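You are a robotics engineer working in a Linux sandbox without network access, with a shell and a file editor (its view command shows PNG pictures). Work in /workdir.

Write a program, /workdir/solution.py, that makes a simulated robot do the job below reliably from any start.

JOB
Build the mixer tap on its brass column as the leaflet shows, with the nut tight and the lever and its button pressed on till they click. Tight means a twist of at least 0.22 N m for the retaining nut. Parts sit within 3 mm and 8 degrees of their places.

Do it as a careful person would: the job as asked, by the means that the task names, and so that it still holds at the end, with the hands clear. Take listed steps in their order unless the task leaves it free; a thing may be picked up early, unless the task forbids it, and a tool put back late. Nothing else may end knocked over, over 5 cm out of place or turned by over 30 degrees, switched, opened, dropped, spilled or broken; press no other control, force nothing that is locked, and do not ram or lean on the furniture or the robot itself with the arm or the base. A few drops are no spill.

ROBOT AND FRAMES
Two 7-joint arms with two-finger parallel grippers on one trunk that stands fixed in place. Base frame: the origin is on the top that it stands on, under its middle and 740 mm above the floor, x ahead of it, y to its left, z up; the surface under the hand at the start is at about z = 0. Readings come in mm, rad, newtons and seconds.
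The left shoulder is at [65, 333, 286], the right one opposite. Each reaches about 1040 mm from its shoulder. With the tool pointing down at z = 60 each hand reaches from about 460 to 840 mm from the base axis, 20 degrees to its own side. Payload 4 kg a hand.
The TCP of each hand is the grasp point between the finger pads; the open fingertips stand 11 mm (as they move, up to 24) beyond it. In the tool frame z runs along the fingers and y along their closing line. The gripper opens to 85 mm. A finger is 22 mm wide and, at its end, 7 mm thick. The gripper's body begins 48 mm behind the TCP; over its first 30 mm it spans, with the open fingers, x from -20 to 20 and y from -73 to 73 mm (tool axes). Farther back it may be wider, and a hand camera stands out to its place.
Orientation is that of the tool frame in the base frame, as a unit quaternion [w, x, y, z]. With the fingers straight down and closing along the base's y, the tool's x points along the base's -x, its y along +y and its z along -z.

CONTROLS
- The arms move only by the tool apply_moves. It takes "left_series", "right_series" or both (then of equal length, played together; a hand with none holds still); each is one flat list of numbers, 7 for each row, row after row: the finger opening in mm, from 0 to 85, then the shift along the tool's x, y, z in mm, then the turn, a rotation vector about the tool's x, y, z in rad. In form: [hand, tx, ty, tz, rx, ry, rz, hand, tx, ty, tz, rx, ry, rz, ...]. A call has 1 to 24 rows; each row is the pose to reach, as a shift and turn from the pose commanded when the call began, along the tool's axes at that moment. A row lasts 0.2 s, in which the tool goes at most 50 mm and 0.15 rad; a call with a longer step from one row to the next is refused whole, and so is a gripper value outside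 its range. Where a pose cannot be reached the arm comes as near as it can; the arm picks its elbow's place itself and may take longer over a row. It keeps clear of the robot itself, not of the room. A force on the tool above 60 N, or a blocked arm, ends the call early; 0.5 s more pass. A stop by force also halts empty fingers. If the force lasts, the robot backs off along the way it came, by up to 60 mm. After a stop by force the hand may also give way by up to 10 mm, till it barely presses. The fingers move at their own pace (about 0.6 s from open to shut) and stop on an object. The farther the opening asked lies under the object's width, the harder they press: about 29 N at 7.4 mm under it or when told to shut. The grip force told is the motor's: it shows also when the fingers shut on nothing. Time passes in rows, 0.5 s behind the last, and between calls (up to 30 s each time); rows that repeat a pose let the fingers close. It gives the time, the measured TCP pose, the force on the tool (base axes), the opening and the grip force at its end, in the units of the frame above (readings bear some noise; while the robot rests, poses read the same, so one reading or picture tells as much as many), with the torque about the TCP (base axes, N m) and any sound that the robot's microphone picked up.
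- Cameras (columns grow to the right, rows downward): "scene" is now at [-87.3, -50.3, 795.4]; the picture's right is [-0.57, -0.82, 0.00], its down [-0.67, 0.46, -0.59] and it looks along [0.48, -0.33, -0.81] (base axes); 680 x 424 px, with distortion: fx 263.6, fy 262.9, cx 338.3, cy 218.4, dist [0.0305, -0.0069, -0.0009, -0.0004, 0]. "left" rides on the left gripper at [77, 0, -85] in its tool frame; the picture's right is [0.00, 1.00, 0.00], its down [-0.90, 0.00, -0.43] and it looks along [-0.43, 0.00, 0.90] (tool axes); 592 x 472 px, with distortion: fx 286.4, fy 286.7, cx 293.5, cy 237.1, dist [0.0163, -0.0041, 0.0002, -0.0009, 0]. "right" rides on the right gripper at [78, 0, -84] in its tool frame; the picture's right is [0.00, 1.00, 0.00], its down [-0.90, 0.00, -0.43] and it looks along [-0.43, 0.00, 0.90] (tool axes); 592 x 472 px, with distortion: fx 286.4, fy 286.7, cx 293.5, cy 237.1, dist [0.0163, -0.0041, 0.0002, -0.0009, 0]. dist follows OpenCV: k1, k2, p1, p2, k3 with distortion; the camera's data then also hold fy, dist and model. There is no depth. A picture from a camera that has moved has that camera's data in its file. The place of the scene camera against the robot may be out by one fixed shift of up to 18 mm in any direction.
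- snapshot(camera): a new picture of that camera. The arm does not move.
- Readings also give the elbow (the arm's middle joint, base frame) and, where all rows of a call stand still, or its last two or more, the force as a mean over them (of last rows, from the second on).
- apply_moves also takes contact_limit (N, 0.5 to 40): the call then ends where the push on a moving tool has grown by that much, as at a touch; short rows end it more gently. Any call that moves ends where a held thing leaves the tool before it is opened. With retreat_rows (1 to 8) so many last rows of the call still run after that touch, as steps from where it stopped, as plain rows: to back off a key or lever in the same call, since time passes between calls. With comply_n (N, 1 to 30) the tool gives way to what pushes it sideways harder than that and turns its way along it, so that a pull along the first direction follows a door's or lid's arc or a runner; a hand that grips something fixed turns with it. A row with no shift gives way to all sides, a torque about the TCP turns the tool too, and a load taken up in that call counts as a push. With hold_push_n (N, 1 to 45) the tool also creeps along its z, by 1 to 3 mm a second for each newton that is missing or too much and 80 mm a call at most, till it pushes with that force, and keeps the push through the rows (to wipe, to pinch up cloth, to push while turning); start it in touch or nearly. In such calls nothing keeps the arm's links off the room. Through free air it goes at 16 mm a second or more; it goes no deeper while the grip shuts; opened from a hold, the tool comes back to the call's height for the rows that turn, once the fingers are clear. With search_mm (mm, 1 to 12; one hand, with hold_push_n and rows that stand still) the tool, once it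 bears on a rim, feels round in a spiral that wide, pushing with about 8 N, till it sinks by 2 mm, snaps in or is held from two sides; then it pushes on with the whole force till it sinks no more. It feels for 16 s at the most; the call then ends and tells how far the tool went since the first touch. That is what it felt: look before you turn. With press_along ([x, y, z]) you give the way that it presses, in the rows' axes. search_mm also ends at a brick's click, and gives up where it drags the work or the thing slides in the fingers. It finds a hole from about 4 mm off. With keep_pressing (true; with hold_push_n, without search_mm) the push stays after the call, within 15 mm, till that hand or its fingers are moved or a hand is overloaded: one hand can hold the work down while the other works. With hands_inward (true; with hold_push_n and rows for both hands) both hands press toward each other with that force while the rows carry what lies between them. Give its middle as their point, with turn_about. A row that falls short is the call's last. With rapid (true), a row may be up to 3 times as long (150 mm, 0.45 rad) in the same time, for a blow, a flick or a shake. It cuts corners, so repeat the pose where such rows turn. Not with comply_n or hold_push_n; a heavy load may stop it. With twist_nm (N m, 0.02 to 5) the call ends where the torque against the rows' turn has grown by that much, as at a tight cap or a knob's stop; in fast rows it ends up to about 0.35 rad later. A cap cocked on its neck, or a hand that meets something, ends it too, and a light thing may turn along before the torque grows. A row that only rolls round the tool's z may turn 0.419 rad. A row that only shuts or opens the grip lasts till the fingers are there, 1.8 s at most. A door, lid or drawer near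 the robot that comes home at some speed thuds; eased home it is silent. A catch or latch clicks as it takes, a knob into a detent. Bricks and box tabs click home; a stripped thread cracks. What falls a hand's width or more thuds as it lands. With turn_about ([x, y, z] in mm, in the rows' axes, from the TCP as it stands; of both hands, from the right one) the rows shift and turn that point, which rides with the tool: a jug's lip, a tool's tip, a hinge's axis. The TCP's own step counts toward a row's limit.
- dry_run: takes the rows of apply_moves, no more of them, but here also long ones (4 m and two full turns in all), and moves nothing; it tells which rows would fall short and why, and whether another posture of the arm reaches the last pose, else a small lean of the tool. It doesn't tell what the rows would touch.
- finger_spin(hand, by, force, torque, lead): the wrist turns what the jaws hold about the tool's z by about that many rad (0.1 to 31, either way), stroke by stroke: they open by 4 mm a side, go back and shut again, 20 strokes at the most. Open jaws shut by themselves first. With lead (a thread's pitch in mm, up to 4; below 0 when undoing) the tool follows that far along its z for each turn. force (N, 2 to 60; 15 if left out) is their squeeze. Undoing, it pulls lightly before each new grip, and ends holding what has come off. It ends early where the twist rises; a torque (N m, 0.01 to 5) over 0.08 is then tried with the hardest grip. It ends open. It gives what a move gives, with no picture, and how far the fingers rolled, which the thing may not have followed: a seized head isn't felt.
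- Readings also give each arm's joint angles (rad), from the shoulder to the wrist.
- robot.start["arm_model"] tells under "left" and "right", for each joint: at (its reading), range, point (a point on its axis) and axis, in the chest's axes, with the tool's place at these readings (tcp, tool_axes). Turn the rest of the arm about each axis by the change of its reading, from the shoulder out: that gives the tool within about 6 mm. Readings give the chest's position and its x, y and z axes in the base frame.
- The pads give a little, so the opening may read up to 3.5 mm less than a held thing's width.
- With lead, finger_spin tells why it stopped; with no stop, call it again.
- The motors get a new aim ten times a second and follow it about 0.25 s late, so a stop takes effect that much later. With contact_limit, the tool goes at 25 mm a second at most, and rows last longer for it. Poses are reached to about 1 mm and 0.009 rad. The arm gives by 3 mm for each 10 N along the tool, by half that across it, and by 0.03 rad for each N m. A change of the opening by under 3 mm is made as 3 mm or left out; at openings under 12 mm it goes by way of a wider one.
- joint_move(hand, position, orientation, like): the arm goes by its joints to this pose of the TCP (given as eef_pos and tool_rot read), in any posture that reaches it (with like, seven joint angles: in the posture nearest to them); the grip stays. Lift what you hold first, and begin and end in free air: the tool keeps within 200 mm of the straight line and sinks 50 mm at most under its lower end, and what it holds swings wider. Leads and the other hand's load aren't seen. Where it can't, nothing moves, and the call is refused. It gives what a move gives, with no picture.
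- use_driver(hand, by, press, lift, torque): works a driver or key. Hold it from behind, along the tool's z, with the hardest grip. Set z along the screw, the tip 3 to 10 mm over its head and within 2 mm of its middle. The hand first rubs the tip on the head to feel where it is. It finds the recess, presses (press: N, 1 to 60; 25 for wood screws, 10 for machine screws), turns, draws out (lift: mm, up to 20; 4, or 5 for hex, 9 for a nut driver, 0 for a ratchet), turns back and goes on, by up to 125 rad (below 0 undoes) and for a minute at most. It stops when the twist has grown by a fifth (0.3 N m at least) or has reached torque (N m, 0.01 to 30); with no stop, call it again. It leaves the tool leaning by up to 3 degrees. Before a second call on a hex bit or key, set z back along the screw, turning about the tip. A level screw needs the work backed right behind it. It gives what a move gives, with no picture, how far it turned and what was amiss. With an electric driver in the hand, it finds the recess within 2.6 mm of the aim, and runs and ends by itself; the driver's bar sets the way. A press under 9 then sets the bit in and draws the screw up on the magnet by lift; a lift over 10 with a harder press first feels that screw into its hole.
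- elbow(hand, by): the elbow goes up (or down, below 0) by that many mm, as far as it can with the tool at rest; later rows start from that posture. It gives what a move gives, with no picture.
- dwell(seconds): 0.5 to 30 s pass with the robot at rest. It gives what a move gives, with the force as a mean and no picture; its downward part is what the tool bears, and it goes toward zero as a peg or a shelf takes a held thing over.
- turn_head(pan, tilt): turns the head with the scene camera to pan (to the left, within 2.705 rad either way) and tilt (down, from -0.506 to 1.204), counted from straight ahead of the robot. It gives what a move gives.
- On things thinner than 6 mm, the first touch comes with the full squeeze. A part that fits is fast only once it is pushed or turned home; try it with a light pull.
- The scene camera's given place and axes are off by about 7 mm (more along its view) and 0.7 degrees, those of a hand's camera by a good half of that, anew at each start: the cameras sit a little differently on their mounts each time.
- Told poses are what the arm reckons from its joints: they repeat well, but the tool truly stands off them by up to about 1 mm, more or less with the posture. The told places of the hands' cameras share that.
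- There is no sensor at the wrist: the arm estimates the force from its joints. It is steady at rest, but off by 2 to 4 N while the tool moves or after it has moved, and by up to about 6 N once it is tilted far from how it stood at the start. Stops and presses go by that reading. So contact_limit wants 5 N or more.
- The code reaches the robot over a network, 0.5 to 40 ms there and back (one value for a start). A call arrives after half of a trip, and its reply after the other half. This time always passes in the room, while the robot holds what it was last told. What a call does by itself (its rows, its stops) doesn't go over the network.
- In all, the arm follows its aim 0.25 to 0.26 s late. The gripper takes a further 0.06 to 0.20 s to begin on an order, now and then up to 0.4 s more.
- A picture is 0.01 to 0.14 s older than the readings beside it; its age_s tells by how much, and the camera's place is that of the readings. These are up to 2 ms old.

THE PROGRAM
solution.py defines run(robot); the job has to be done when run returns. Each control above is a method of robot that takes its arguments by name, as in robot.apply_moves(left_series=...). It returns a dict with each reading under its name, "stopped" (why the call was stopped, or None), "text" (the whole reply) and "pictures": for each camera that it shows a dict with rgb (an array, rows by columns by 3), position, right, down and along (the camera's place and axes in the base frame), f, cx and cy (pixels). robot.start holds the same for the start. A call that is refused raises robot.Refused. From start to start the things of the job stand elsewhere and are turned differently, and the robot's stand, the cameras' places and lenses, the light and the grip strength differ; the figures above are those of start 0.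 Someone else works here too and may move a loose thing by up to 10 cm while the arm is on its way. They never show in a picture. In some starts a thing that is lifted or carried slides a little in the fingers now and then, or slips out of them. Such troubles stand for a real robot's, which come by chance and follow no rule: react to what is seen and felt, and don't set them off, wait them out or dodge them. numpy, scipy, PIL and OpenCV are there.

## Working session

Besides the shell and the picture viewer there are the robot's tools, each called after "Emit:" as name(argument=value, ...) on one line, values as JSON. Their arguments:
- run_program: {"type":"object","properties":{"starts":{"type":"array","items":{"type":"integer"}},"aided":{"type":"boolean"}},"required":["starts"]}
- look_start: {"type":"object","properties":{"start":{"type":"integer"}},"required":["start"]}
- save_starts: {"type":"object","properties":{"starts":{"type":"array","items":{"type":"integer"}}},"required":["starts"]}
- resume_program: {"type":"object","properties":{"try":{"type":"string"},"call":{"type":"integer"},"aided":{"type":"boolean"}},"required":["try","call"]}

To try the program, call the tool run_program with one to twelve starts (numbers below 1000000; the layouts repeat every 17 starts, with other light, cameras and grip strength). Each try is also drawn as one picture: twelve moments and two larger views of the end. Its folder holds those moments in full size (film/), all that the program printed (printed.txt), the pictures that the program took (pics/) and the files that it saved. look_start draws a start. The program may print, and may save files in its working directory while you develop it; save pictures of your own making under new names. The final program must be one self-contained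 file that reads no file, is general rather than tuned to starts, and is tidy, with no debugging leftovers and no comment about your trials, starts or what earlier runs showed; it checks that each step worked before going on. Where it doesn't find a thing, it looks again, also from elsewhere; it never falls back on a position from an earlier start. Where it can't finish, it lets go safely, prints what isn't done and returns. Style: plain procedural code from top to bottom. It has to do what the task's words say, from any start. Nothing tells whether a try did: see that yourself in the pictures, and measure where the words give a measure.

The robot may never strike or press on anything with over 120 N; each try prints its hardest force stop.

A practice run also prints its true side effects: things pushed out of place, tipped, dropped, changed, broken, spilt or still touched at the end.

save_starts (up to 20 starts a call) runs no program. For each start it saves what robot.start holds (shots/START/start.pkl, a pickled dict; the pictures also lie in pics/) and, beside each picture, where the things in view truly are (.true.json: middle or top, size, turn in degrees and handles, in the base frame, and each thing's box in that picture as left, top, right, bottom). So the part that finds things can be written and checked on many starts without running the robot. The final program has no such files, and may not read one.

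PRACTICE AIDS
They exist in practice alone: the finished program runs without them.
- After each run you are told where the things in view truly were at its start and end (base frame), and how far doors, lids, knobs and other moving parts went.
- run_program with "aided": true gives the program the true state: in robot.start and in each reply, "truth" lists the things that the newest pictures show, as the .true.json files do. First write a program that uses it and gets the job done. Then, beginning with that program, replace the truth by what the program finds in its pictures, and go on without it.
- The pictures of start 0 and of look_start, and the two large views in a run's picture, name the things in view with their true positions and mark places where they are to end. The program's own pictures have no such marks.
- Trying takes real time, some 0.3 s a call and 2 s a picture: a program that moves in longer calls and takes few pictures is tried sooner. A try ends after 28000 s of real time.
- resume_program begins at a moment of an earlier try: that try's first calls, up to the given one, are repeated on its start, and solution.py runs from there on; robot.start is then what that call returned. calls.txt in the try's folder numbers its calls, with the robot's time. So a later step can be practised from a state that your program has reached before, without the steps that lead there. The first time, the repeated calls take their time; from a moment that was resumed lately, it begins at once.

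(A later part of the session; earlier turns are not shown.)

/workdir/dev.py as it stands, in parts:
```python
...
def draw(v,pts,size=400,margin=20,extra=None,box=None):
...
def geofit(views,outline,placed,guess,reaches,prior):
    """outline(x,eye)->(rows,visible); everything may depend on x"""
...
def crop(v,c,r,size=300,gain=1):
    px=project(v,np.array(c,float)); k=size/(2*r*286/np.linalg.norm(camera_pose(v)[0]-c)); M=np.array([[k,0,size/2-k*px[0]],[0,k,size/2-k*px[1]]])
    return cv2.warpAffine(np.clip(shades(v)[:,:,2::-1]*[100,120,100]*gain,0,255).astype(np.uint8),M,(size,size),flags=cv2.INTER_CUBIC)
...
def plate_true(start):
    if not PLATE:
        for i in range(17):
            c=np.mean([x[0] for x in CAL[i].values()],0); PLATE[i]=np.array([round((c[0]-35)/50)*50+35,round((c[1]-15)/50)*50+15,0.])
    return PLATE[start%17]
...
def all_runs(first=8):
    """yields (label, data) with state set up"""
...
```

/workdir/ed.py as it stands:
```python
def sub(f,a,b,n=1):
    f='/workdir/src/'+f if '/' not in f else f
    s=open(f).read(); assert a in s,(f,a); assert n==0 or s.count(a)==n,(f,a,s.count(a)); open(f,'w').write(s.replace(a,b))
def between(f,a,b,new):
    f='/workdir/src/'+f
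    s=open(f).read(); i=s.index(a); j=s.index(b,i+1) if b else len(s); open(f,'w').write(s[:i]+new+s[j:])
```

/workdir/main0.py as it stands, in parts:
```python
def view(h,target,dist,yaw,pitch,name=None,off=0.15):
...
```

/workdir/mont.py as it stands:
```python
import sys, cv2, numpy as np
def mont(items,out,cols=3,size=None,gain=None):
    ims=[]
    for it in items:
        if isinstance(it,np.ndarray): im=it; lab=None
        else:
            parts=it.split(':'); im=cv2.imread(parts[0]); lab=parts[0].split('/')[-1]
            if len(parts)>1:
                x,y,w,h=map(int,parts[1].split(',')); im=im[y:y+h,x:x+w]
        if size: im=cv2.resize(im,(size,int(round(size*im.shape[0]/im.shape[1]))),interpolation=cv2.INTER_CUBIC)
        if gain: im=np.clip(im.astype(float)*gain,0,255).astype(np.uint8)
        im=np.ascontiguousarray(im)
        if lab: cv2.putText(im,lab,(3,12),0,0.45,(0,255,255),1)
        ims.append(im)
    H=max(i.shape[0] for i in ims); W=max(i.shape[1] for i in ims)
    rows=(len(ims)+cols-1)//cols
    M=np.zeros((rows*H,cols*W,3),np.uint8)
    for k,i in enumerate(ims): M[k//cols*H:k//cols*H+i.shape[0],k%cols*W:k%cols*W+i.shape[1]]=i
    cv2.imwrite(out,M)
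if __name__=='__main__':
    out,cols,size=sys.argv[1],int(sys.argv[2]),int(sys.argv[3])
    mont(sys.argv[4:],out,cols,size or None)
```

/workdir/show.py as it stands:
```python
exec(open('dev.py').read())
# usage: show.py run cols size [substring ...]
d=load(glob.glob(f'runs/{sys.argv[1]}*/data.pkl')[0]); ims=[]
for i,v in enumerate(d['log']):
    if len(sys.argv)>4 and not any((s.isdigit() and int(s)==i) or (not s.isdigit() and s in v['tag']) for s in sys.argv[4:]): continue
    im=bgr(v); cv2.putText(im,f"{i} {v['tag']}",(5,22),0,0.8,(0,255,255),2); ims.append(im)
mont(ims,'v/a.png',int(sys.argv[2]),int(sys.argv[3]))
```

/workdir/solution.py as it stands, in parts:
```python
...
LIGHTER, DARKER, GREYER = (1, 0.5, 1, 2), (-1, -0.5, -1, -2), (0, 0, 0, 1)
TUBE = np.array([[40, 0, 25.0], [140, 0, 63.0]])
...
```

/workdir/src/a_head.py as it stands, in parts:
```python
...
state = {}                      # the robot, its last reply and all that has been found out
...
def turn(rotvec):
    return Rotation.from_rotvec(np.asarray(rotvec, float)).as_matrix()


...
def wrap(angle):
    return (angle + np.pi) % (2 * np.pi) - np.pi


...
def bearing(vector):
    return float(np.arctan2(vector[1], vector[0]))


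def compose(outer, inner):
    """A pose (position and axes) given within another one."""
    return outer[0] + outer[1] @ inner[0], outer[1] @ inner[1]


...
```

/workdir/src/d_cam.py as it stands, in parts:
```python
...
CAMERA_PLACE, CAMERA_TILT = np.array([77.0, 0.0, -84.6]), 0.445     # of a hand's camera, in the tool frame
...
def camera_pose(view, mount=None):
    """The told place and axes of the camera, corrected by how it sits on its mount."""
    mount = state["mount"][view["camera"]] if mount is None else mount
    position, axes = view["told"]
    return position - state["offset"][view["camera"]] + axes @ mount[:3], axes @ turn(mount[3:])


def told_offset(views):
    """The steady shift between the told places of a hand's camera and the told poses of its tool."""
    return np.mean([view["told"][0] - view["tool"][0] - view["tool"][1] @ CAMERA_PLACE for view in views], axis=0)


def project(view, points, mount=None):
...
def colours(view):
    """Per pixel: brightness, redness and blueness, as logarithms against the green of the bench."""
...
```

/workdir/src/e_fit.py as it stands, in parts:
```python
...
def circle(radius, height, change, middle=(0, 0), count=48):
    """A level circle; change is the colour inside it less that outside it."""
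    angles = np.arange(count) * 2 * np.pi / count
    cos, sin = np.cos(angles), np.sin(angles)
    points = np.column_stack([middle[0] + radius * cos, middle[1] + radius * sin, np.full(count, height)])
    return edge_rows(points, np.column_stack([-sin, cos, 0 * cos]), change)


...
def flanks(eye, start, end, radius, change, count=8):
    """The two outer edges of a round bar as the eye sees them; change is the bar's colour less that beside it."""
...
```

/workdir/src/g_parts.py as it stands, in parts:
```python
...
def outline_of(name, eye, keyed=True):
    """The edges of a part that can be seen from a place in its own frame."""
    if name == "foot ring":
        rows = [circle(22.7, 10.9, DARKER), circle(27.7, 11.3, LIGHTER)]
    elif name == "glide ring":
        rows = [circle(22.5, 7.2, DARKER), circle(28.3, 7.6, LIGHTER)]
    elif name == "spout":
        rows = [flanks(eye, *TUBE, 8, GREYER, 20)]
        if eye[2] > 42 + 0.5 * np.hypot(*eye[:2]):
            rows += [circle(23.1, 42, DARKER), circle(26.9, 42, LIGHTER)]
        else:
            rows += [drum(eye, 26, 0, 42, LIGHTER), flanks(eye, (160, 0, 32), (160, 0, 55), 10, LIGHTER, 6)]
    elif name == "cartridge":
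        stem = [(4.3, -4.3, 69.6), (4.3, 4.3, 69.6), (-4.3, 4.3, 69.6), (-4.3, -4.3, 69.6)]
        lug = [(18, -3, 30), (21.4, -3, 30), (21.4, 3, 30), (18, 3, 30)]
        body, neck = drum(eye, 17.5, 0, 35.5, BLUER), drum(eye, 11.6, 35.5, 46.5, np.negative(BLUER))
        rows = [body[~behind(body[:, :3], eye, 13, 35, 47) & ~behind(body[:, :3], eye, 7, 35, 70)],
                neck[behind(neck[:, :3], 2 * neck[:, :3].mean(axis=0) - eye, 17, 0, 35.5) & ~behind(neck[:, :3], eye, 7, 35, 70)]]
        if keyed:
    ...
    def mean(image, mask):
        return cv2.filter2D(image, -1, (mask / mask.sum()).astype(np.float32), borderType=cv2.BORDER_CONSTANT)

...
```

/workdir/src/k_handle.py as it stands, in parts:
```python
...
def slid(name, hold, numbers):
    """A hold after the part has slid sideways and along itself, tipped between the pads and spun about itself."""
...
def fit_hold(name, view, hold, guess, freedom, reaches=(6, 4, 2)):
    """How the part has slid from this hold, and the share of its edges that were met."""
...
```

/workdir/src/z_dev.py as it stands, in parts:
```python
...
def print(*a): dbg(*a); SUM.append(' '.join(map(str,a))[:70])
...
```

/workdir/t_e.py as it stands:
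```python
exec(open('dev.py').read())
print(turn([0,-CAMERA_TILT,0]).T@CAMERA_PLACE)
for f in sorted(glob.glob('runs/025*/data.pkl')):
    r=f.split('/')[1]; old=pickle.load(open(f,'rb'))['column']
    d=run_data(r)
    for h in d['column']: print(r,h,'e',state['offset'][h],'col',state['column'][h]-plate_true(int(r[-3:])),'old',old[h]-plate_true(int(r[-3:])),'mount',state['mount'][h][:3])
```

```bash
cd /workdir && export OMP_NUM_THREADS=1 && python3 - <<'E'
from ed import *
sub('d_cam.py','''    return np.mean([view["told"][0] - view["tool"][0] - view["tool"][1] @ CAMERA_PLACE for view in views], axis=0)
''','''    slope = np.vstack([np.hstack([np.eye(3), view["told"][1]]) for view in views] + [0.02 * np.eye(6)])
    shifts = [view["told"][0] - view["tool"][0] - view["tool"][1] @ CAMERA_PLACE for view in views] + [np.zeros(6)]
    return np.linalg.lstsq(slope, np.concatenate(shifts), rcond=None)[0][:3]
''')
E
rm runs/*/recal.pkl; python3 t_e.py; python3 show.py 025_start101 4 400 "spout" 
```

```text
[  33.08    0.   -109.51]
025_start100 right e [-0.39 -1.25 -0.67] col [-0.64 -0.56  0.  ] old [-1.03 -1.81  0.  ] mount [ 0.35 -3.72  2.06]
025_start101 left e [-0.43 -0.35  0.42] col [ 0.84 -0.08  0.  ] old [ 0.42 -0.42  0.  ] mount [1.14 0.48 8.37]
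025_start101 right e [ 0.55 -0.94 -0.11] col [-0.18  0.79  0.  ] old [ 0.36 -0.14  0.  ] mount [ -1.14  -1.13 -11.65]
025_start102 right e [ 0.48 -0.71 -1.56] col [-0.62  0.22  0.  ] old [-0.12 -0.49  0.  ] mount [1.47 1.63 2.6 ]
025_start103 left e [-0.7  -0.08  0.09] col [ 0.08 -0.46  0.  ] old [-0.62 -0.54  0.  ] mount [ 1.23  2.43 -7.04]
025_start103 right e [ 0.2  -1.17 -1.21] col [ 1.2  -0.64  0.  ] old [ 1.35 -1.8   0.  ] mount [-5.18  1.15 -0.89]
025_start104 left e [ 0.11 -0.62 -0.17] col [0.08 0.02 0.  ] old [ 0.19 -0.6   0.  ] mount [-0.33 -0.8   0.21]
025_start107 right e [ 0.49 -1.07 -0.59] col [-0.04 -0.18  0.  ] old [ 0.43 -1.24  0.  ] mount [-3.53  3.5   3.88]
025_start108 left e [-0.18 -0.45  0.91] col [-0.08  0.74  0.  ] old [-0.26  0.3   0.  ] mount [-0.39  0.5   2.16]
025_start108 right e [ 0.98 -0.33 -0.79] col [0.47 0.09 0.  ] old [ 1.41 -0.24  0.  ] mount [ 2.6  -0.86 -0.7 ]
025_start109 left e [ 0.28 -0.54  0.54] col [ 0.13 -0.37  0.  ] old [ 0.43 -0.91  0.  ] mount [ 2.07  4.19 -0.68]
025_start109 right e [ 1.25  0.39 -0.77] col [-1.1  0.1  0. ] old [0.12 0.5  0.  ] mount [-4.93  2.29 -8.42]
025_start110 right e [-0.4   1.08 -1.05] col [ 0.53 -0.06  0.  ] old [0.07 1.03 0.  ] mount [-2.01 -2.52  3.37]
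025_start111 right e [ 0.18 -1.5  -1.18] col [0.04 0.79 0.  ] old [ 0.22 -0.73  0.  ] mount [ 0.67 -1.77  5.77]
```

View /workdir/v/a.png

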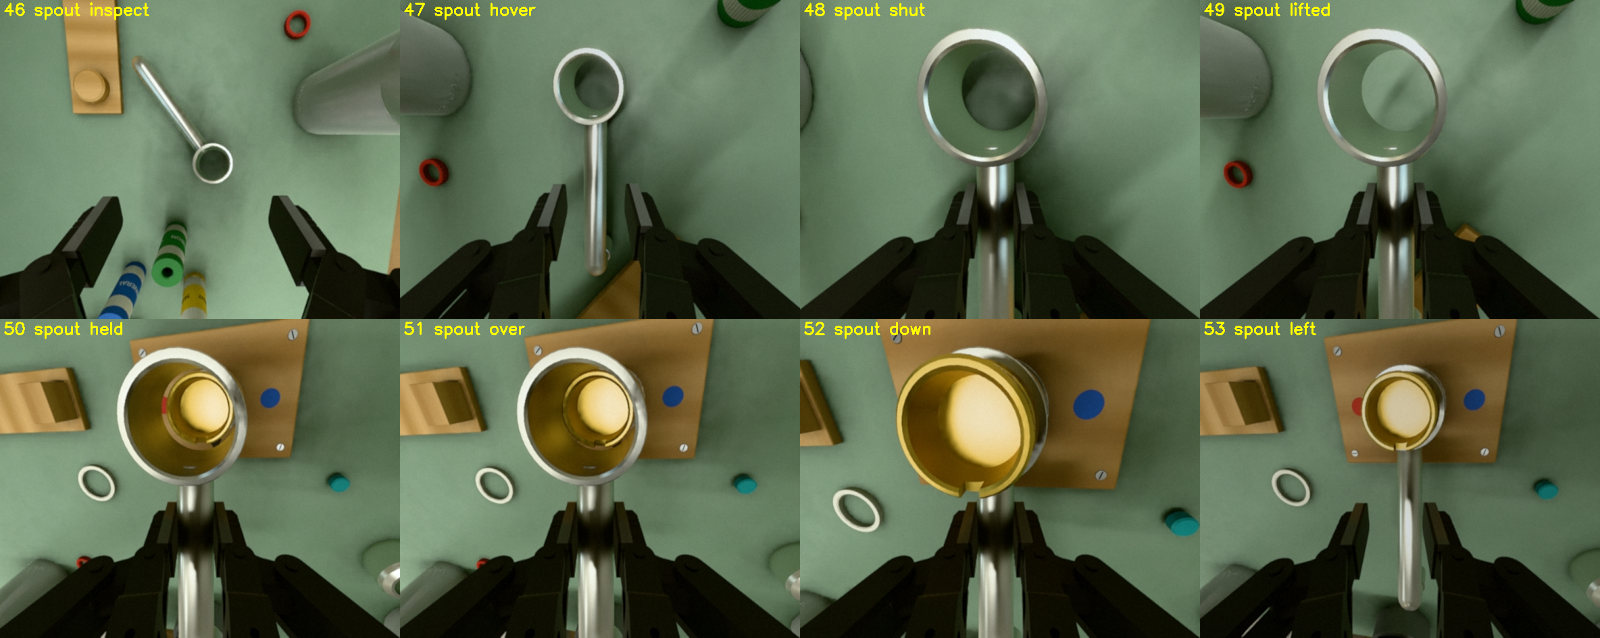

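```bash
cd /workdir && export OMP_NUM_THREADS=1 && cat > t_sp.py <<'E'
exec(open('dev.py').read())
ims=[]
def outl(x,eye,bottom):
    ri,ro,rb,rt=x
    rows=[circle(ri,42,DARKER),circle(ro,42,LIGHTER),flanks(eye,*TUBE,rt,GREYER,20)]
    vis=[np.ones(len(r),bool) for r in rows]
    if bottom:
        b=circle(rb,0,(1,1,1)); p=b[:,:3]+(eye-b[:,:3])*42/eye[2]; rows.append(b); vis.append(np.hypot(p[:,0],p[:,1])<21)
    return np.vstack(rows),np.concatenate(vis)
for lab,d in all_runs(25):
    for i,v in enumerate(d['log']):
        if v['tag'] in('spout lifted','spout held','spout over') and 'held' in v:
            t=[t for t in v['truth'] if t['name']=='swivel spout'][0]
            P,A=compose(v['tool'],v['held']['pose'])
            bottom=v['tag']=='spout lifted'
            def placed(x,_): return P+A@x[:3],A@turn(x[3:6]),None
            x,med,E=geofit([v],lambda x,eye:outl(x[6:],eye,bottom),placed,[0]*6+[22.65,26.5,22.65,9],(10,6,4,2),[5,5,5,.1,.1,.1,1e-3,.5,1e-3,.5])
            p,B,_=placed(x,v); c=p+B@[73,0,39.5]
            print(lab,i,v['tag'][6:].ljust(6),'d',x[:3],np.degrees(x[3:6]).round(1),'r',x[6:],'med %.2f'%med,'c-true',c-t['centre'],'tilt %.1f'%np.degrees(np.arccos(B[2,2])),t['tilt'])
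            rows,vis=outl(x[6:],B.T@(camera_pose(v)[0]-p),bottom)
            if v['tag']!='spout over': ims.append(draw(v,p+rows[vis,:3]@B.T,400,box=(np.array([293,190]),190)))
mont(ims[:16],'v/a.png',4,400)
E
python3 t_sp.py
```

```text
25_100 42 lifted d [-2.11  0.82  1.15] [ 0.5 -0.4  0. ] r [22.65 26.01 22.65  9.38] med 0.19 c-true [0.07 0.35 2.09] tilt 11.3 13
25_100 43 held   d [-2.62  0.72 -0.58] [-0.5  1.2 -0.2] r [22.65 27.14 22.65  9.84] med 0.25 c-true [-0.61 -1.3  -2.48] tilt 1.5 1
25_100 44 over   d [-2.43  0.35 -0.66] [-0.7  1.3 -0.1] r [22.65 27.14 22.65  9.74] med 0.20 c-true [ 0.   -1.02 -2.71] tilt 1.2 1
25_100 46 held   d [-2.36  0.47 -0.73] [ 0.1  1.5 -0.1] r [22.65 27.17 22.65  9.61] med 0.21 c-true [-0.07 -0.29 -2.42] tilt 1.7 2
25_100 47 over   d [-2.64 -0.39 -0.41] [-1.   1.6  0.1] r [22.65 27.13 22.65  9.86] med 0.20 c-true [-0.53 -1.07 -2.85] tilt 1.6 1
25_101 49 lifted d [-0.72 -0.09 -0.49] [ 0.4 -0.4 -0.1] r [22.65 26.01 22.65  8.66] med 0.20 c-true [-0.92  1.82  1.38] tilt 11.8 13
25_101 50 held   d [-0.82  0.51  2.83] [ 0.4  0.8 -1.1] r [22.65 25.62 22.65  8.96] med 0.13 c-true [1.39 0.98 2.52] tilt 1.2 2
25_101 51 over   d [-0.64  0.77  3.02] [ 0.8  0.7 -0.9] r [22.65 25.64 22.65  9.46] med 0.16 c-true [1.78 0.57 3.15] tilt 0.6 1
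25_102 43 lifted d [1.03 3.92 1.17] [ 0.9 -1.3  2. ] r [22.65 26.34 22.65  9.22] med 0.00 c-true [ 0.08 -1.34  5.39] tilt 80.4 72
25_102 44 held   d [0.85 3.59 2.79] [ 0.7 -1.3 -1.1] r [22.65 26.12 22.65  9.  ] med 0.00 c-true [-0.76 -0.59  4.2 ] tilt 1.2 10
25_102 45 over   d [-1.53 -2.19  2.54] [-8.8  3.6 -4.3] r [22.65 27.88 22.65 10.18] med 0.07 c-true [-2.13  3.35 -2.21] tilt 9.5 10
25_102 47 held   d [4.02 1.73 3.12] [ 0.5 -4.1  2.1] r [22.65 26.31 22.65  9.29] med 0.00 c-true [-1.74 -2.31  8.81] tilt 4.3 11
25_102 48 over   d [-9.25 -8.75  1.26] [-14.1  13.3  -9.6] r [22.65 26.29 22.65 12.25] med 0.00 c-true [  2.64  14.5  -16.92] tilt 19.6 11
25_103 47 lifted d [-0.09 -0.64  0.93] [-0.6 -0.1  0.5] r [22.65 26.06 22.65  9.07] med 0.14 c-true [0.23 0.66 2.92] tilt 11.7 13
25_103 48 held   d [-1.76  0.36 -0.93] [-0.2  3.6  2.6] r [22.65 27.22 22.65  8.67] med 0.26 c-true [ 0.44 -3.46 -4.33] tilt 3.8 2
25_103 49 over   d [-1.69 -0.04 -1.27] [0.  3.4 1.1] r [22.65 27.31 22.65  9.25] med 0.28 c-true [ 0.3  -1.78 -4.56] tilt 3.3 2
25_107 42 lifted d [-1.36  0.44  2.58] [ 0.9 -2.7 -1.8] r [22.65 25.72 22.65  8.65] med 0.11 c-true [-2.97 -1.75  3.4 ] tilt 12.5 13
25_107 43 held   d [-3.84  0.24  1.21] [ 0.4  1.  -3.8] r [22.65 26.01 22.65  8.97] med 0.13 c-true [ 2.25  4.61 -3.  ] tilt 1.4 2
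25_107 44 over   d [-2.28 -1.04  0.68] [-1.4 -1.  -2.1] r [22.65 26.   22.65  8.99] med 0.12 c-true [ 1.44  2.6  -1.55] tilt 1.6 2
25_109 50 lifted d [-1.48 -2.71  4.12] [-1.2  1.4  3.1] r [22.65 25.55 22.65  8.43] med 0.20 c-true [0.12 2.07 2.29] tilt 12.9 13
25_109 51 held   d [-0.93  0.89 -0.76] [1.7 1.6 1.1] r [22.65 27.18 22.65  9.88] med 0.25 c-true [ 0.5  -2.2  -2.55] tilt 2.3 2
25_109 52 over   d [-0.87  0.71 -0.4 ] [1.5 1.3 1.2] r [22.65 27.26 22.65  9.89] med 0.29 c-true [-0.02 -1.53 -1.39] tilt 2.0 2
25_109 54 held   d [-0.74  0.74 -0.21] [1.5 1.3 1.9] r [22.65 27.29 22.65  9.38] med 0.27 c-true [ 0.79 -2.87 -1.86] tilt 1.9 2
25_109 55 over   d [-0.86  0.76 -0.47] [1.4 1.4 1. ] r [22.65 27.24 22.65 10.  ] med 0.25 c-true [ 0.39 -1.77 -1.95] tilt 1.9 2
25_110 47 lifted d [-3.51  1.05  2.75] [4.3 3.7 0.2] r [22.65 27.5  22.65 10.38] med 0.19 c-true [ 0.2  -1.07 -1.46] tilt 16.8 18
25_110 48 held   d [ 2.31 -0.32 -0.2 ] [-2.  -7.7  2.2] r [22.65 26.96 22.65  7.08] med 0.11 c-true [ 3.29 -4.74 12.87] tilt 8.3 5
25_110 49 over   d [-2.77  0.09 -2.18] [3.3 1.6 2.4] r [22.65 27.6  22.65  8.18] med 0.24 c-true [ 0.77 -1.   -3.35] tilt 3.7 5
25_110 51 held   d [-6.26  1.4   7.21] [3.3 8.2 1.3] r [22.65 27.78 22.65  8.43] med 0.27 c-true [ 0.05 -0.95 -4.74] tilt 8.6 9
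25_110 52 over   d [-5.99  2.01  7.63] [3.7 6.8 1.4] r [22.65 27.76 22.65  8.53] med 0.19 c-true [ 0.8  -1.94 -2.08] tilt 8.0 9
25_111 41 lifted d [ 1.16 -0.19 -1.16] [ 1.1 -0.2  0.6] r [22.65 27.26 22.65  8.68] med 0.11 c-true [ 0.09 -0.27 -1.07] tilt 12.1 13
25_111 42 held   d [-2.49  1.5   1.13] [ 2.8  2.4 -0.6] r [22.65 25.95 22.65 11.78] med 0.11 c-true [ 1.2   1.46 -1.82] tilt 3.8 1
25_111 43 over   d [-2.66  1.48  1.51] [2.7 2.8 1.1] r [22.65 25.99 22.65  9.02] med 0.11 c-true [ 1.93 -1.12 -1.82] tilt 3.6 1/workdir/src/e_fit.py:32: RuntimeWarning: invalid value encountered in sqrt
  forth, aside = radius * near * toward, radius * np.sqrt(1 - near ** 2) * np.cross(along, toward)
```

```bash
cd /workdir && export OMP_NUM_THREADS=1 && cat > t_sp2.py <<'E'
exec(open('dev.py').read())
ims=[]
for lab,d in all_runs(25):
    for tg in('spout lifted','spout held'):
        V=[v for v in d['log'] if v['tag']==tg]
        if V: 
            v=V[0]; P,A=compose(v['tool'],v['held']['pose']); im=crop(v,P+A@[0,0,40],45,400); cv2.putText(im,lab+tg[5:],(5,20),0,.7,(0,255,255),2); ims.append(im)
mont(ims[:16],'v/a.png',4,400)
E
python3 t_sp2.py
```

```text
(no output)
```

View /workdir/v/a.png

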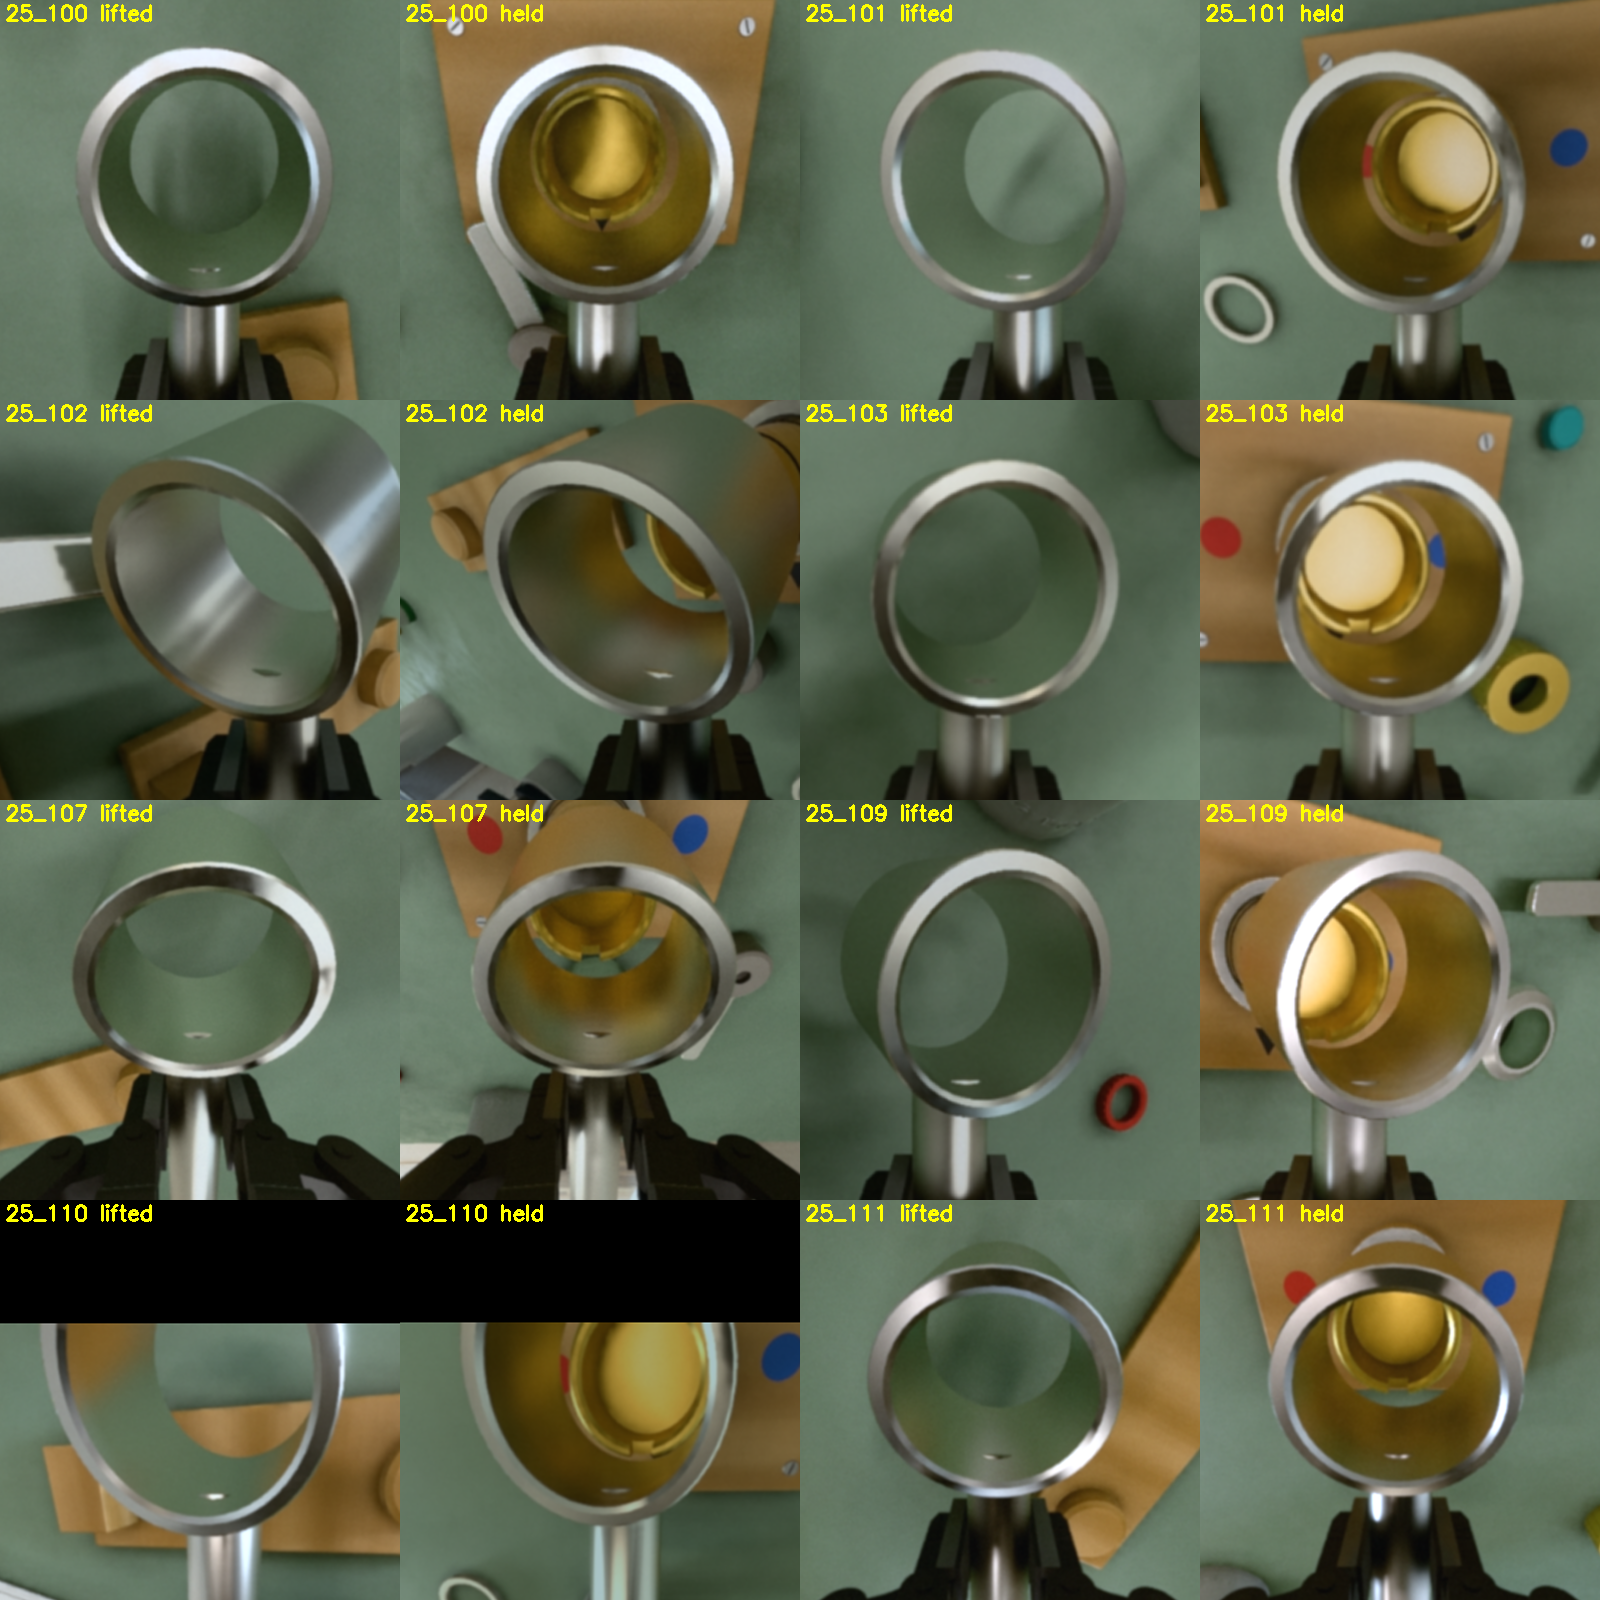

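```bash
cd /workdir && export OMP_NUM_THREADS=1 && cat > t_sp.py <<'E'
exec(open('dev.py').read())
ims=[]
def shades(view):
    if "shades" not in view:
        light, red, blue = colours(view).transpose(2,0,1)
        grey = np.clip(red / 0.17, 0, 1) * np.clip((blue + 0.2) / 0.15, 0, 1) * np.clip((0.42 - red) / 0.12, 0, 1)
        off=np.hypot(red-0.2,blue-0.2)
        neutral=np.clip(1-off/0.7,0,1)
        level, red, blue = view["bench"]
        bench = np.exp(level - (red + blue) / 3 + np.array([red, 0, blue]))
        layers = np.dstack([(view["rgb"] + 6.0) / bench, 0.5 * grey, neutral]).astype(np.float32)
        view["shades"] = cv2.GaussianBlur(layers, (0, 0), 0.8)
    return view["shades"]
for lab,d in all_runs(25):
    for tg in('spout lifted','spout held'):
        V=[v for v in d['log'] if v['tag']==tg]
        if V and lab in('25_100','25_102','25_107','25_111'): 
            v=V[0]; P,A=compose(v['tool'],v['held']['pose']); c=P+A@[0,0,40]; px=project(v,c); size=400
            k=size/(2*45*286/np.linalg.norm(camera_pose(v)[0]-c)); M=np.array([[k,0,size/2-k*px[0]],[0,k,size/2-k*px[1]]])
            for im in (shades(v)[...,3]*500,shades(v)[...,4]*255):
                ims.append(cv2.cvtColor(cv2.warpAffine(np.clip(im,0,255).astype(np.uint8),M,(size,size)),8))
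mont(ims[:16],'v/a.png',4,300)
E
python3 t_sp.py
```

```text
(no output)
```

View /workdir/v/a.png

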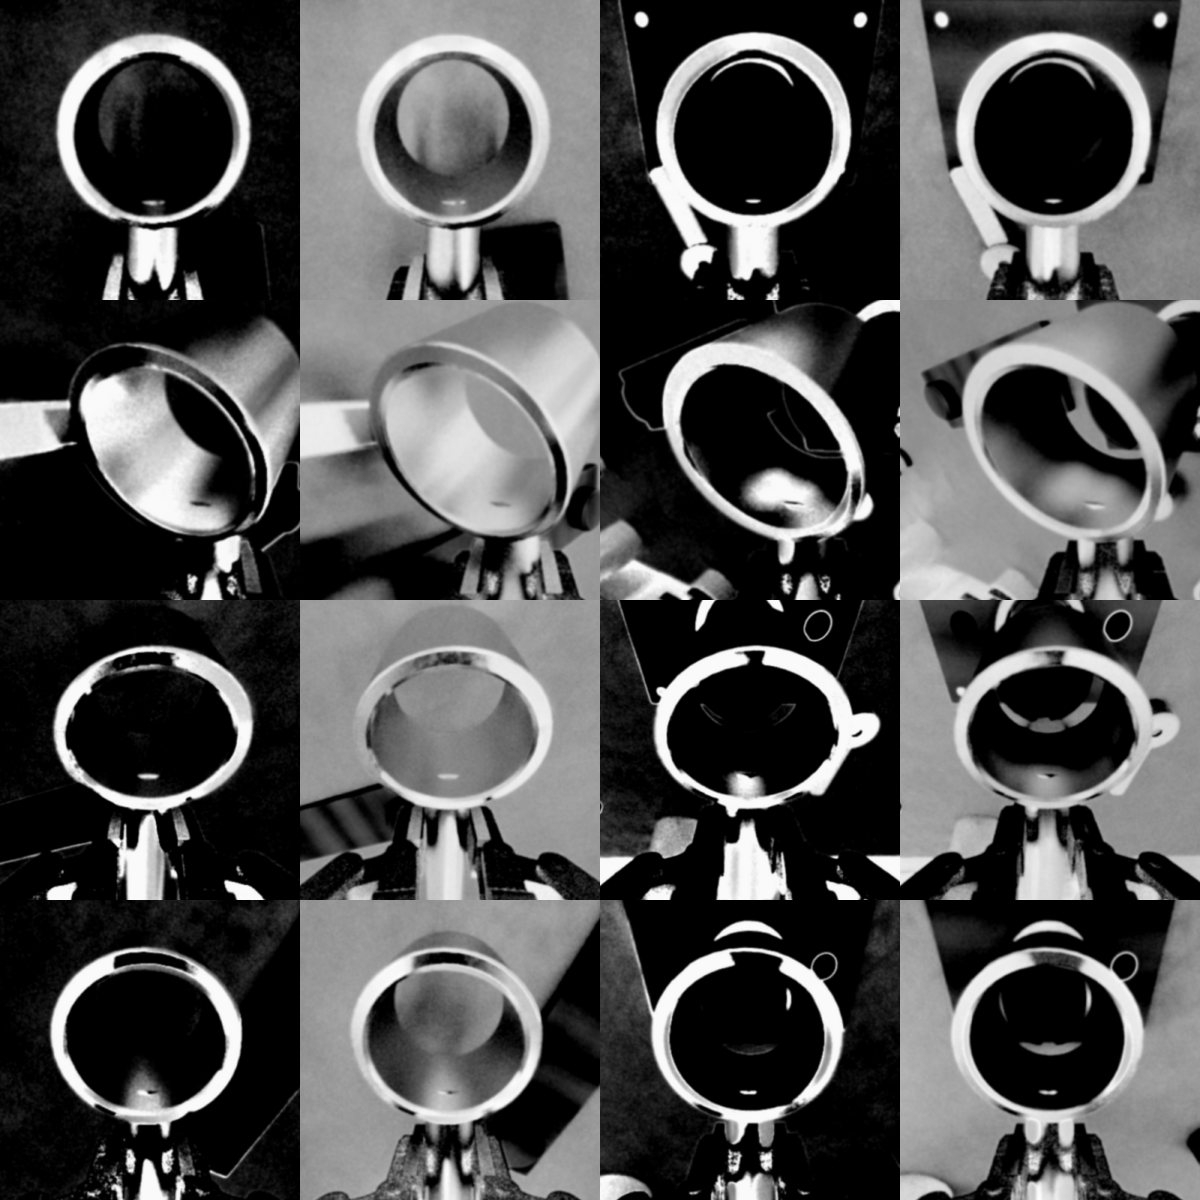

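```bash
cd /workdir && export OMP_NUM_THREADS=1 && cat > t_sp.py <<'E'
exec(open('dev.py').read())
ims=[]
def outl(x,eye):
    ri,zi,ro,zo,rt=x
    rows=[circle(ri,zi,np.negative(GREYER),count=72),circle(ro,zo,GREYER,count=72),flanks(eye,TUBE[0]-[10,0,3.8],TUBE[1],rt,GREYER,30)]
    return np.vstack(rows),np.ones(sum(map(len,rows)),bool)
for lab,d in all_runs(25):
    for i,v in enumerate(d['log']):
        if v['tag'] in('spout held','spout over') and 'held' in v:
            t=[t for t in v['truth'] if t['name']=='swivel spout'][0]
            P,A=compose(v['tool'],v['held']['pose']); h=v['camera']
            def placed(x,_): return P+A@x[:3],A@turn(x[3:6]),None
            x,med,E=geofit([v],lambda x,eye:outl(x[6:],eye),placed,[0]*6+[22.5,41,26.5,40,9],(16,10,6,4,2),[5,5,5,.1,.1,.1,1e-3,1e-3,.5,1,.5])
            p,B,_=placed(x,v); c=p+B@[73,0,39.5]-(state['column'][h]-plate_true(int(lab[3:])))
            print(lab,i,v['tag'][6:].ljust(6),'d',x[:3],np.degrees(x[3:6]).round(1),'r',x[8:],'med %.2f'%med,'c-true',c-t['centre'],'tilt %.1f'%np.degrees(np.arccos(B[2,2])),t['tilt'],'yaw %.1f'%np.degrees(wrap(bearing(B[:,0])-np.radians(t['yaw']-90))))
E
python3 t_sp.py
```

```text
25_100 43 held   d [-3.35  0.48  1.04] [-0.9  2.2 -0.2] r [27.32 40.88  9.82] med 0.19 c-true [ 0.09 -0.73 -2.2 ] tilt 2.6 1 yaw -0.2
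25_100 44 over   d [-3.13  0.1   0.93] [-1.1  2.2 -0.2] r [27.31 40.85  9.81] med 0.17 c-true [ 0.72 -0.41 -2.37] tilt 2.3 1 yaw -0.1
25_100 46 held   d [-2.87 -0.18  0.83] [-0.9  2.1  0.1] r [27.38 40.83  9.79] med 0.20 c-true [ 0.65 -0.18 -1.73] tilt 2.6 2 yaw 0.2
25_100 47 over   d [-3.33 -0.67  1.25] [-1.6  2.6 -0.2] r [27.3  40.89  9.77] med 0.20 c-true [ 0.17 -0.24 -2.47] tilt 2.7 1 yaw -0.1
25_101 50 held   d [-0.3  -0.61  0.04] [ 0.1  0.6 -0.6] r [26.73 41.81  9.34] med 0.23 c-true [ 0.13  1.21 -0.08] tilt 1.0 2 yaw -0.4
25_101 51 over   d [-0.14 -0.7   0.11] [-0.   0.6 -0.4] r [26.79 41.72  9.23] med 0.20 c-true [0.47 0.9  0.35] tilt 0.3 1 yaw -0.8
25_102 44 held   d [-3.94  3.66  6.57] [-8.8  5.3 -7.9] r [26.96 42.22 10.35] med 0.24 c-true [ 0.72  2.   -0.18] tilt 10.5 10 yaw -1.6
25_102 45 over   d [-4.28  3.7   6.23] [-9.   5.2 -8. ] r [26.91 42.18 10.18] med 0.15 c-true [ 0.58  2.22 -0.29] tilt 10.5 10 yaw -2.4
25_102 47 held   d [-4.24  4.31  8.11] [-8.5  6.6 -7.6] r [27.02 42.21 10.87] med 0.19 c-true [0.3  1.79 0.35] tilt 10.7 11 yaw -1.5
25_102 48 over   d [  0.82 -15.93   0.59] [-18.4   2.6  -1.9] r [28.5  33.76 10.13] med 0.00 c-true [-1.96  6.75 -5.23] tilt 18.7 11 yaw 4.3
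25_103 48 held   d [-1.12 -0.57  0.98] [-1.   1.9  0.6] r [26.7  42.67  9.81] med 0.18 c-true [ 0.74 -0.03 -0.18] tilt 2.3 2 yaw 1.2
25_103 49 over   d [-1.31 -1.48  0.97] [-1.4  2.   3. ] r [26.74 42.53  8.38] med 0.18 c-true [ 0.86 -3.26 -0.51] tilt 2.3 2 yaw 2.9
25_107 43 held   d [-0.77  0.63  0.71] [ 0.8 -2.1 -2.2] r [26.43 42.44  7.38] med 0.19 c-true [1.26 2.61 0.39] tilt 2.2 2 yaw -3.0
25_107 44 over   d [-1.2   0.58  0.8 ] [ 0.6 -2.  -4.2] r [26.3  42.13  9.66] med 0.19 c-true [ 1.26  5.22 -0.27] tilt 2.1 2 yaw -4.9
25_109 51 held   d [-1.03 -1.23  1.13] [-0.6  1.6  1.3] r [26.69 42.4   9.95] med 0.16 c-true [ 0.51 -1.45 -0.66] tilt 1.7 2 yaw 1.1
25_109 52 over   d [-1.16 -1.25  1.62] [-0.6  1.6  1.4] r [26.66 42.37  9.81] med 0.19 c-true [-0.   -0.89  0.29] tilt 1.7 2 yaw 1.2
25_109 54 held   d [-1.1  -1.29  1.84] [-0.7  1.7  1.7] r [26.69 42.41  9.71] med 0.12 c-true [ 0.76 -1.72 -0.36] tilt 1.9 2 yaw 1.5
25_109 55 over   d [-1.08 -1.21  1.57] [-0.7  1.5  1.8] r [26.63 42.38  9.59] med 0.20 c-true [ 0.43 -1.77 -0.12] tilt 1.6 2 yaw 1.6
25_110 48 held   d [-0.85  1.23 -1.69] [ 3.6 -1.4  2.8] r [26.33 43.01  7.77] med 0.22 c-true [ 0.85 -2.96  3.85] tilt 4.0 5 yaw 1.0
25_110 49 over   d [-3.1   1.31 -0.19] [4.9 1.8 2.6] r [27.31 41.79  8.12] med 0.24 c-true [ 0.41 -1.39 -1.68] tilt 5.2 5 yaw 1.6
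25_110 51 held   d [-6.05  2.41  9.01] [4.6 7.2 1.4] r [27.45 41.66  8.24] med 0.25 c-true [-0.22 -1.2  -1.73] tilt 8.4 9 yaw 1.2
25_110 52 over   d [-6.58  1.84  8.56] [3.7 8.5 1.4] r [27.63 41.43  8.58] med 0.24 c-true [-0.04 -1.81 -3.55] tilt 9.6 9 yaw 1.8
25_111 42 held   d [ 0.99 -0.6  -0.16] [ 0.3 -1.6 -0.2] r [26.28 43.24 11.06] med 0.28 c-true [0.42 0.65 2.15] tilt 1.6 1 yaw -0.1
25_111 43 over   d [ 1.14 -0.5   0.12] [ 0.2 -1.5 -0.3] r [26.37 43.13 11.04] med 0.35 c-true [1.09 0.31 2.37] tilt 2.1 1 yaw -0.7/workdir/src/e_fit.py:32: RuntimeWarning: invalid value encountered in sqrt
  forth, aside = radius * near * toward, radius * np.sqrt(1 - near ** 2) * np.cross(along, toward)
```

```bash
cd /workdir && export OMP_NUM_THREADS=1 && python3 - <<'E'
from ed import *
sub('g_parts.py','''        rows = [flanks(eye, *TUBE, 8, GREYER, 20)]
        if eye[2] > 42 + 0.5 * np.hypot(*eye[:2]):
            rows += [circle(23.1, 42, DARKER), circle(26.9, 42, LIGHTER)]
''','''        rows = [flanks(eye, *TUBE, 9, GREYER, 20)]
        if eye[2] > 42 + 0.5 * np.hypot(*eye[:2]):
            rows += [circle(22.5, 42, np.negative(GREYER)), circle(26.7, 42, GREYER)]
''')
E
cat > t_sp.py <<'E'
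exec(open('dev.py').read())
for lab,d in all_runs(25):
    for i,v in enumerate(d['log']):
        if v['tag'] in('spout held','spout over') and 'held' in v:
            t=[t for t in v['truth'] if t['name']=='swivel spout'][0]
            hold=v['held']['first']; h=v['camera']
            x,met=fit_hold('spout',v,hold,np.zeros(4),(5,5,.15,.15),(20,12,6,4,2))
            p,B=compose(v['tool'],slid('spout',hold,x)); P,A=compose(v['tool'],hold)
            c=p+B@[73,0,39.5]-(state['column'][h]-plate_true(int(lab[3:])))
            print(lab,i,v['tag'][6:].ljust(6),'x',x[:2],np.degrees(x[2:]).round(1),'d',A.T@(p-P),'met %.2f'%met,'c-true',c-t['centre'],'tilt %.1f'%np.degrees(np.arccos(B[2,2])),t['tilt'],'yaw %.1f'%np.degrees(wrap(bearing(B[:,0])-np.radians(t['yaw']-90))))
E
python3 t_sp.py
```

```text
25_100 43 held   x [-3.04 -1.3 ] [ 2.5 -2.7] d [-4.04 -0.44  1.26] met 0.45 c-true [ 0.61 -0.01 -2.33] tilt 3.8 1 yaw -1.0
25_100 44 over   x [-2.62 -0.64] [ 1.8 -2.1] d [-3.36 -0.33  1.21] met 0.53 c-true [ 1.23  0.16 -1.53] tilt 2.4 1 yaw -0.6
25_100 46 held   x [-2.4 -0.2] [ 1.2 -1. ] d [-2.89 -0.16  1.01] met 0.46 c-true [ 1.28  0.42 -0.31] tilt 1.8 2 yaw -0.3
25_100 47 over   x [-2.62 -0.66] [ 2.  -0.8] d [-3.46 -0.12  1.45] met 0.52 c-true [ 0.65 -0.09 -1.56] tilt 1.8 1 yaw -0.2
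25_101 50 held   x [-0.31 -1.88] [1.8 1.2] d [-1.09  0.27 -0.01] met 0.55 c-true [ 0.18  0.33 -1.6 ] tilt 2.6 2 yaw 0.2
25_101 51 over   x [-0.16 -1.47] [1.5 1.2] d [-0.83  0.27  0.12] met 0.53 c-true [ 0.53  0.11 -0.83] tilt 1.5 1 yaw -0.2
25_102 44 held   x [-2.59  1.28] [  6.1 -11.3] d [-4.26  3.43  6.74] met 0.30 c-true [ 0.84  0.4  -0.25] tilt 11.1 10 yaw -0.5
25_102 45 over   x [-3.14 -0.33] [  6.9 -12. ] d [-5.18  3.1   6.06] met 0.42 c-true [ 0.89  1.39 -1.67] tilt 11.8 10 yaw -1.8
25_102 47 held   x [-2.52  2.84] [  6.8 -10.6] d [-4.14  4.74  8.64] met 0.42 c-true [0.44 0.18 1.65] tilt 10.6 11 yaw -0.8
25_102 48 over   x [-3.12 -0.65] [  8.3 -11.9] d [-5.51  3.88  7.14] met 0.42 c-true [ 0.78  1.86 -1.93] tilt 12.3 11 yaw -2.0
25_103 48 held   x [-0.77 -2.37] [ 3.3 -0.5] d [-2.09 -0.42  0.97] met 0.57 c-true [ 0.89  0.19 -1.87] tilt 3.4 2 yaw 1.0
25_103 49 over   x [-0.47 -1.05] [1.8 0.6] d [-1.23 -0.14  0.8 ] met 0.59 c-true [ 0.8  -0.25 -0.33] tilt 1.8 2 yaw 0.5
25_107 43 held   x [-1.87  0.43] [-0.3 -0. ] d [-1.73 -0.01  0.1 ] met 0.37 c-true [ 0.92 -0.08 -2.39] tilt 0.3 2 yaw -0.8
25_107 44 over   x [-1.63  2.69] [-3.  -0.5] d [-0.25 -0.08 -0.42] met 0.31 c-true [ 0.85  0.09 -0.23] tilt 3.0 2 yaw -0.9
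25_109 51 held   x [-0.13 -0.06] [0.9 0.9] d [-0.5  -0.26  0.83] met 0.46 c-true [ 0.46 -0.74  0.04] tilt 1.0 2 yaw 0.4
25_109 52 over   x [-0.77 -2.07] [3.  0.9] d [-2.01 -0.53  0.96] met 0.46 c-true [ 0.06 -0.93 -1.93] tilt 2.8 2 yaw 1.2
25_109 54 held   x [-0.29  0.14] [1.3 0.5] d [-0.8  -0.59  1.38] met 0.40 c-true [ 0.74 -0.41 -0.19] tilt 1.2 2 yaw 0.5
25_109 55 over   x [-0.64 -2.15] [2.9 0.8] d [-1.85 -0.46  0.8 ] met 0.44 c-true [ 0.44 -1.26 -2.36] tilt 2.6 2 yaw 1.1
25_110 48 held   x [-1.76  4.89] [-5.5  1.5] d [ 2.01 -0.52 -3.26] met 0.45 c-true [ 0.97 -1.43  7.07] tilt 5.7 5 yaw -0.2
25_110 49 over   x [-1.78  4.4 ] [-5.3  1.4] d [ 1.87 -0.57 -3.53] met 0.42 c-true [ 1.38 -1.    6.83] tilt 5.1 5 yaw 0.5
25_110 51 held   x [-1.6  5.2] [0.7 2.6] d [-1.97  1.73  6.25] met 0.36 c-true [ 0.48 -1.13  7.15] tilt 2.4 9 yaw 0.3
25_110 52 over   x [-1.77  4.97] [0.9 2.3] d [-2.23  1.71  6.23] met 0.37 c-true [ 0.89 -1.52  7.31] tilt 2.8 9 yaw 0.7
25_111 42 held   x [0.28 1.17] [-1.9  1.3] d [ 1.16  0.22 -0.83] met 0.34 c-true [ 0.47 -0.38  1.85] tilt 2.2 1 yaw 0.6
25_111 43 over   x [0.37 0.68] [-1.1  0.9] d [ 0.85  0.15 -0.45] met 0.33 c-true [ 1.05 -0.76  1.28] tilt 1.9 1 yaw -0.0
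```

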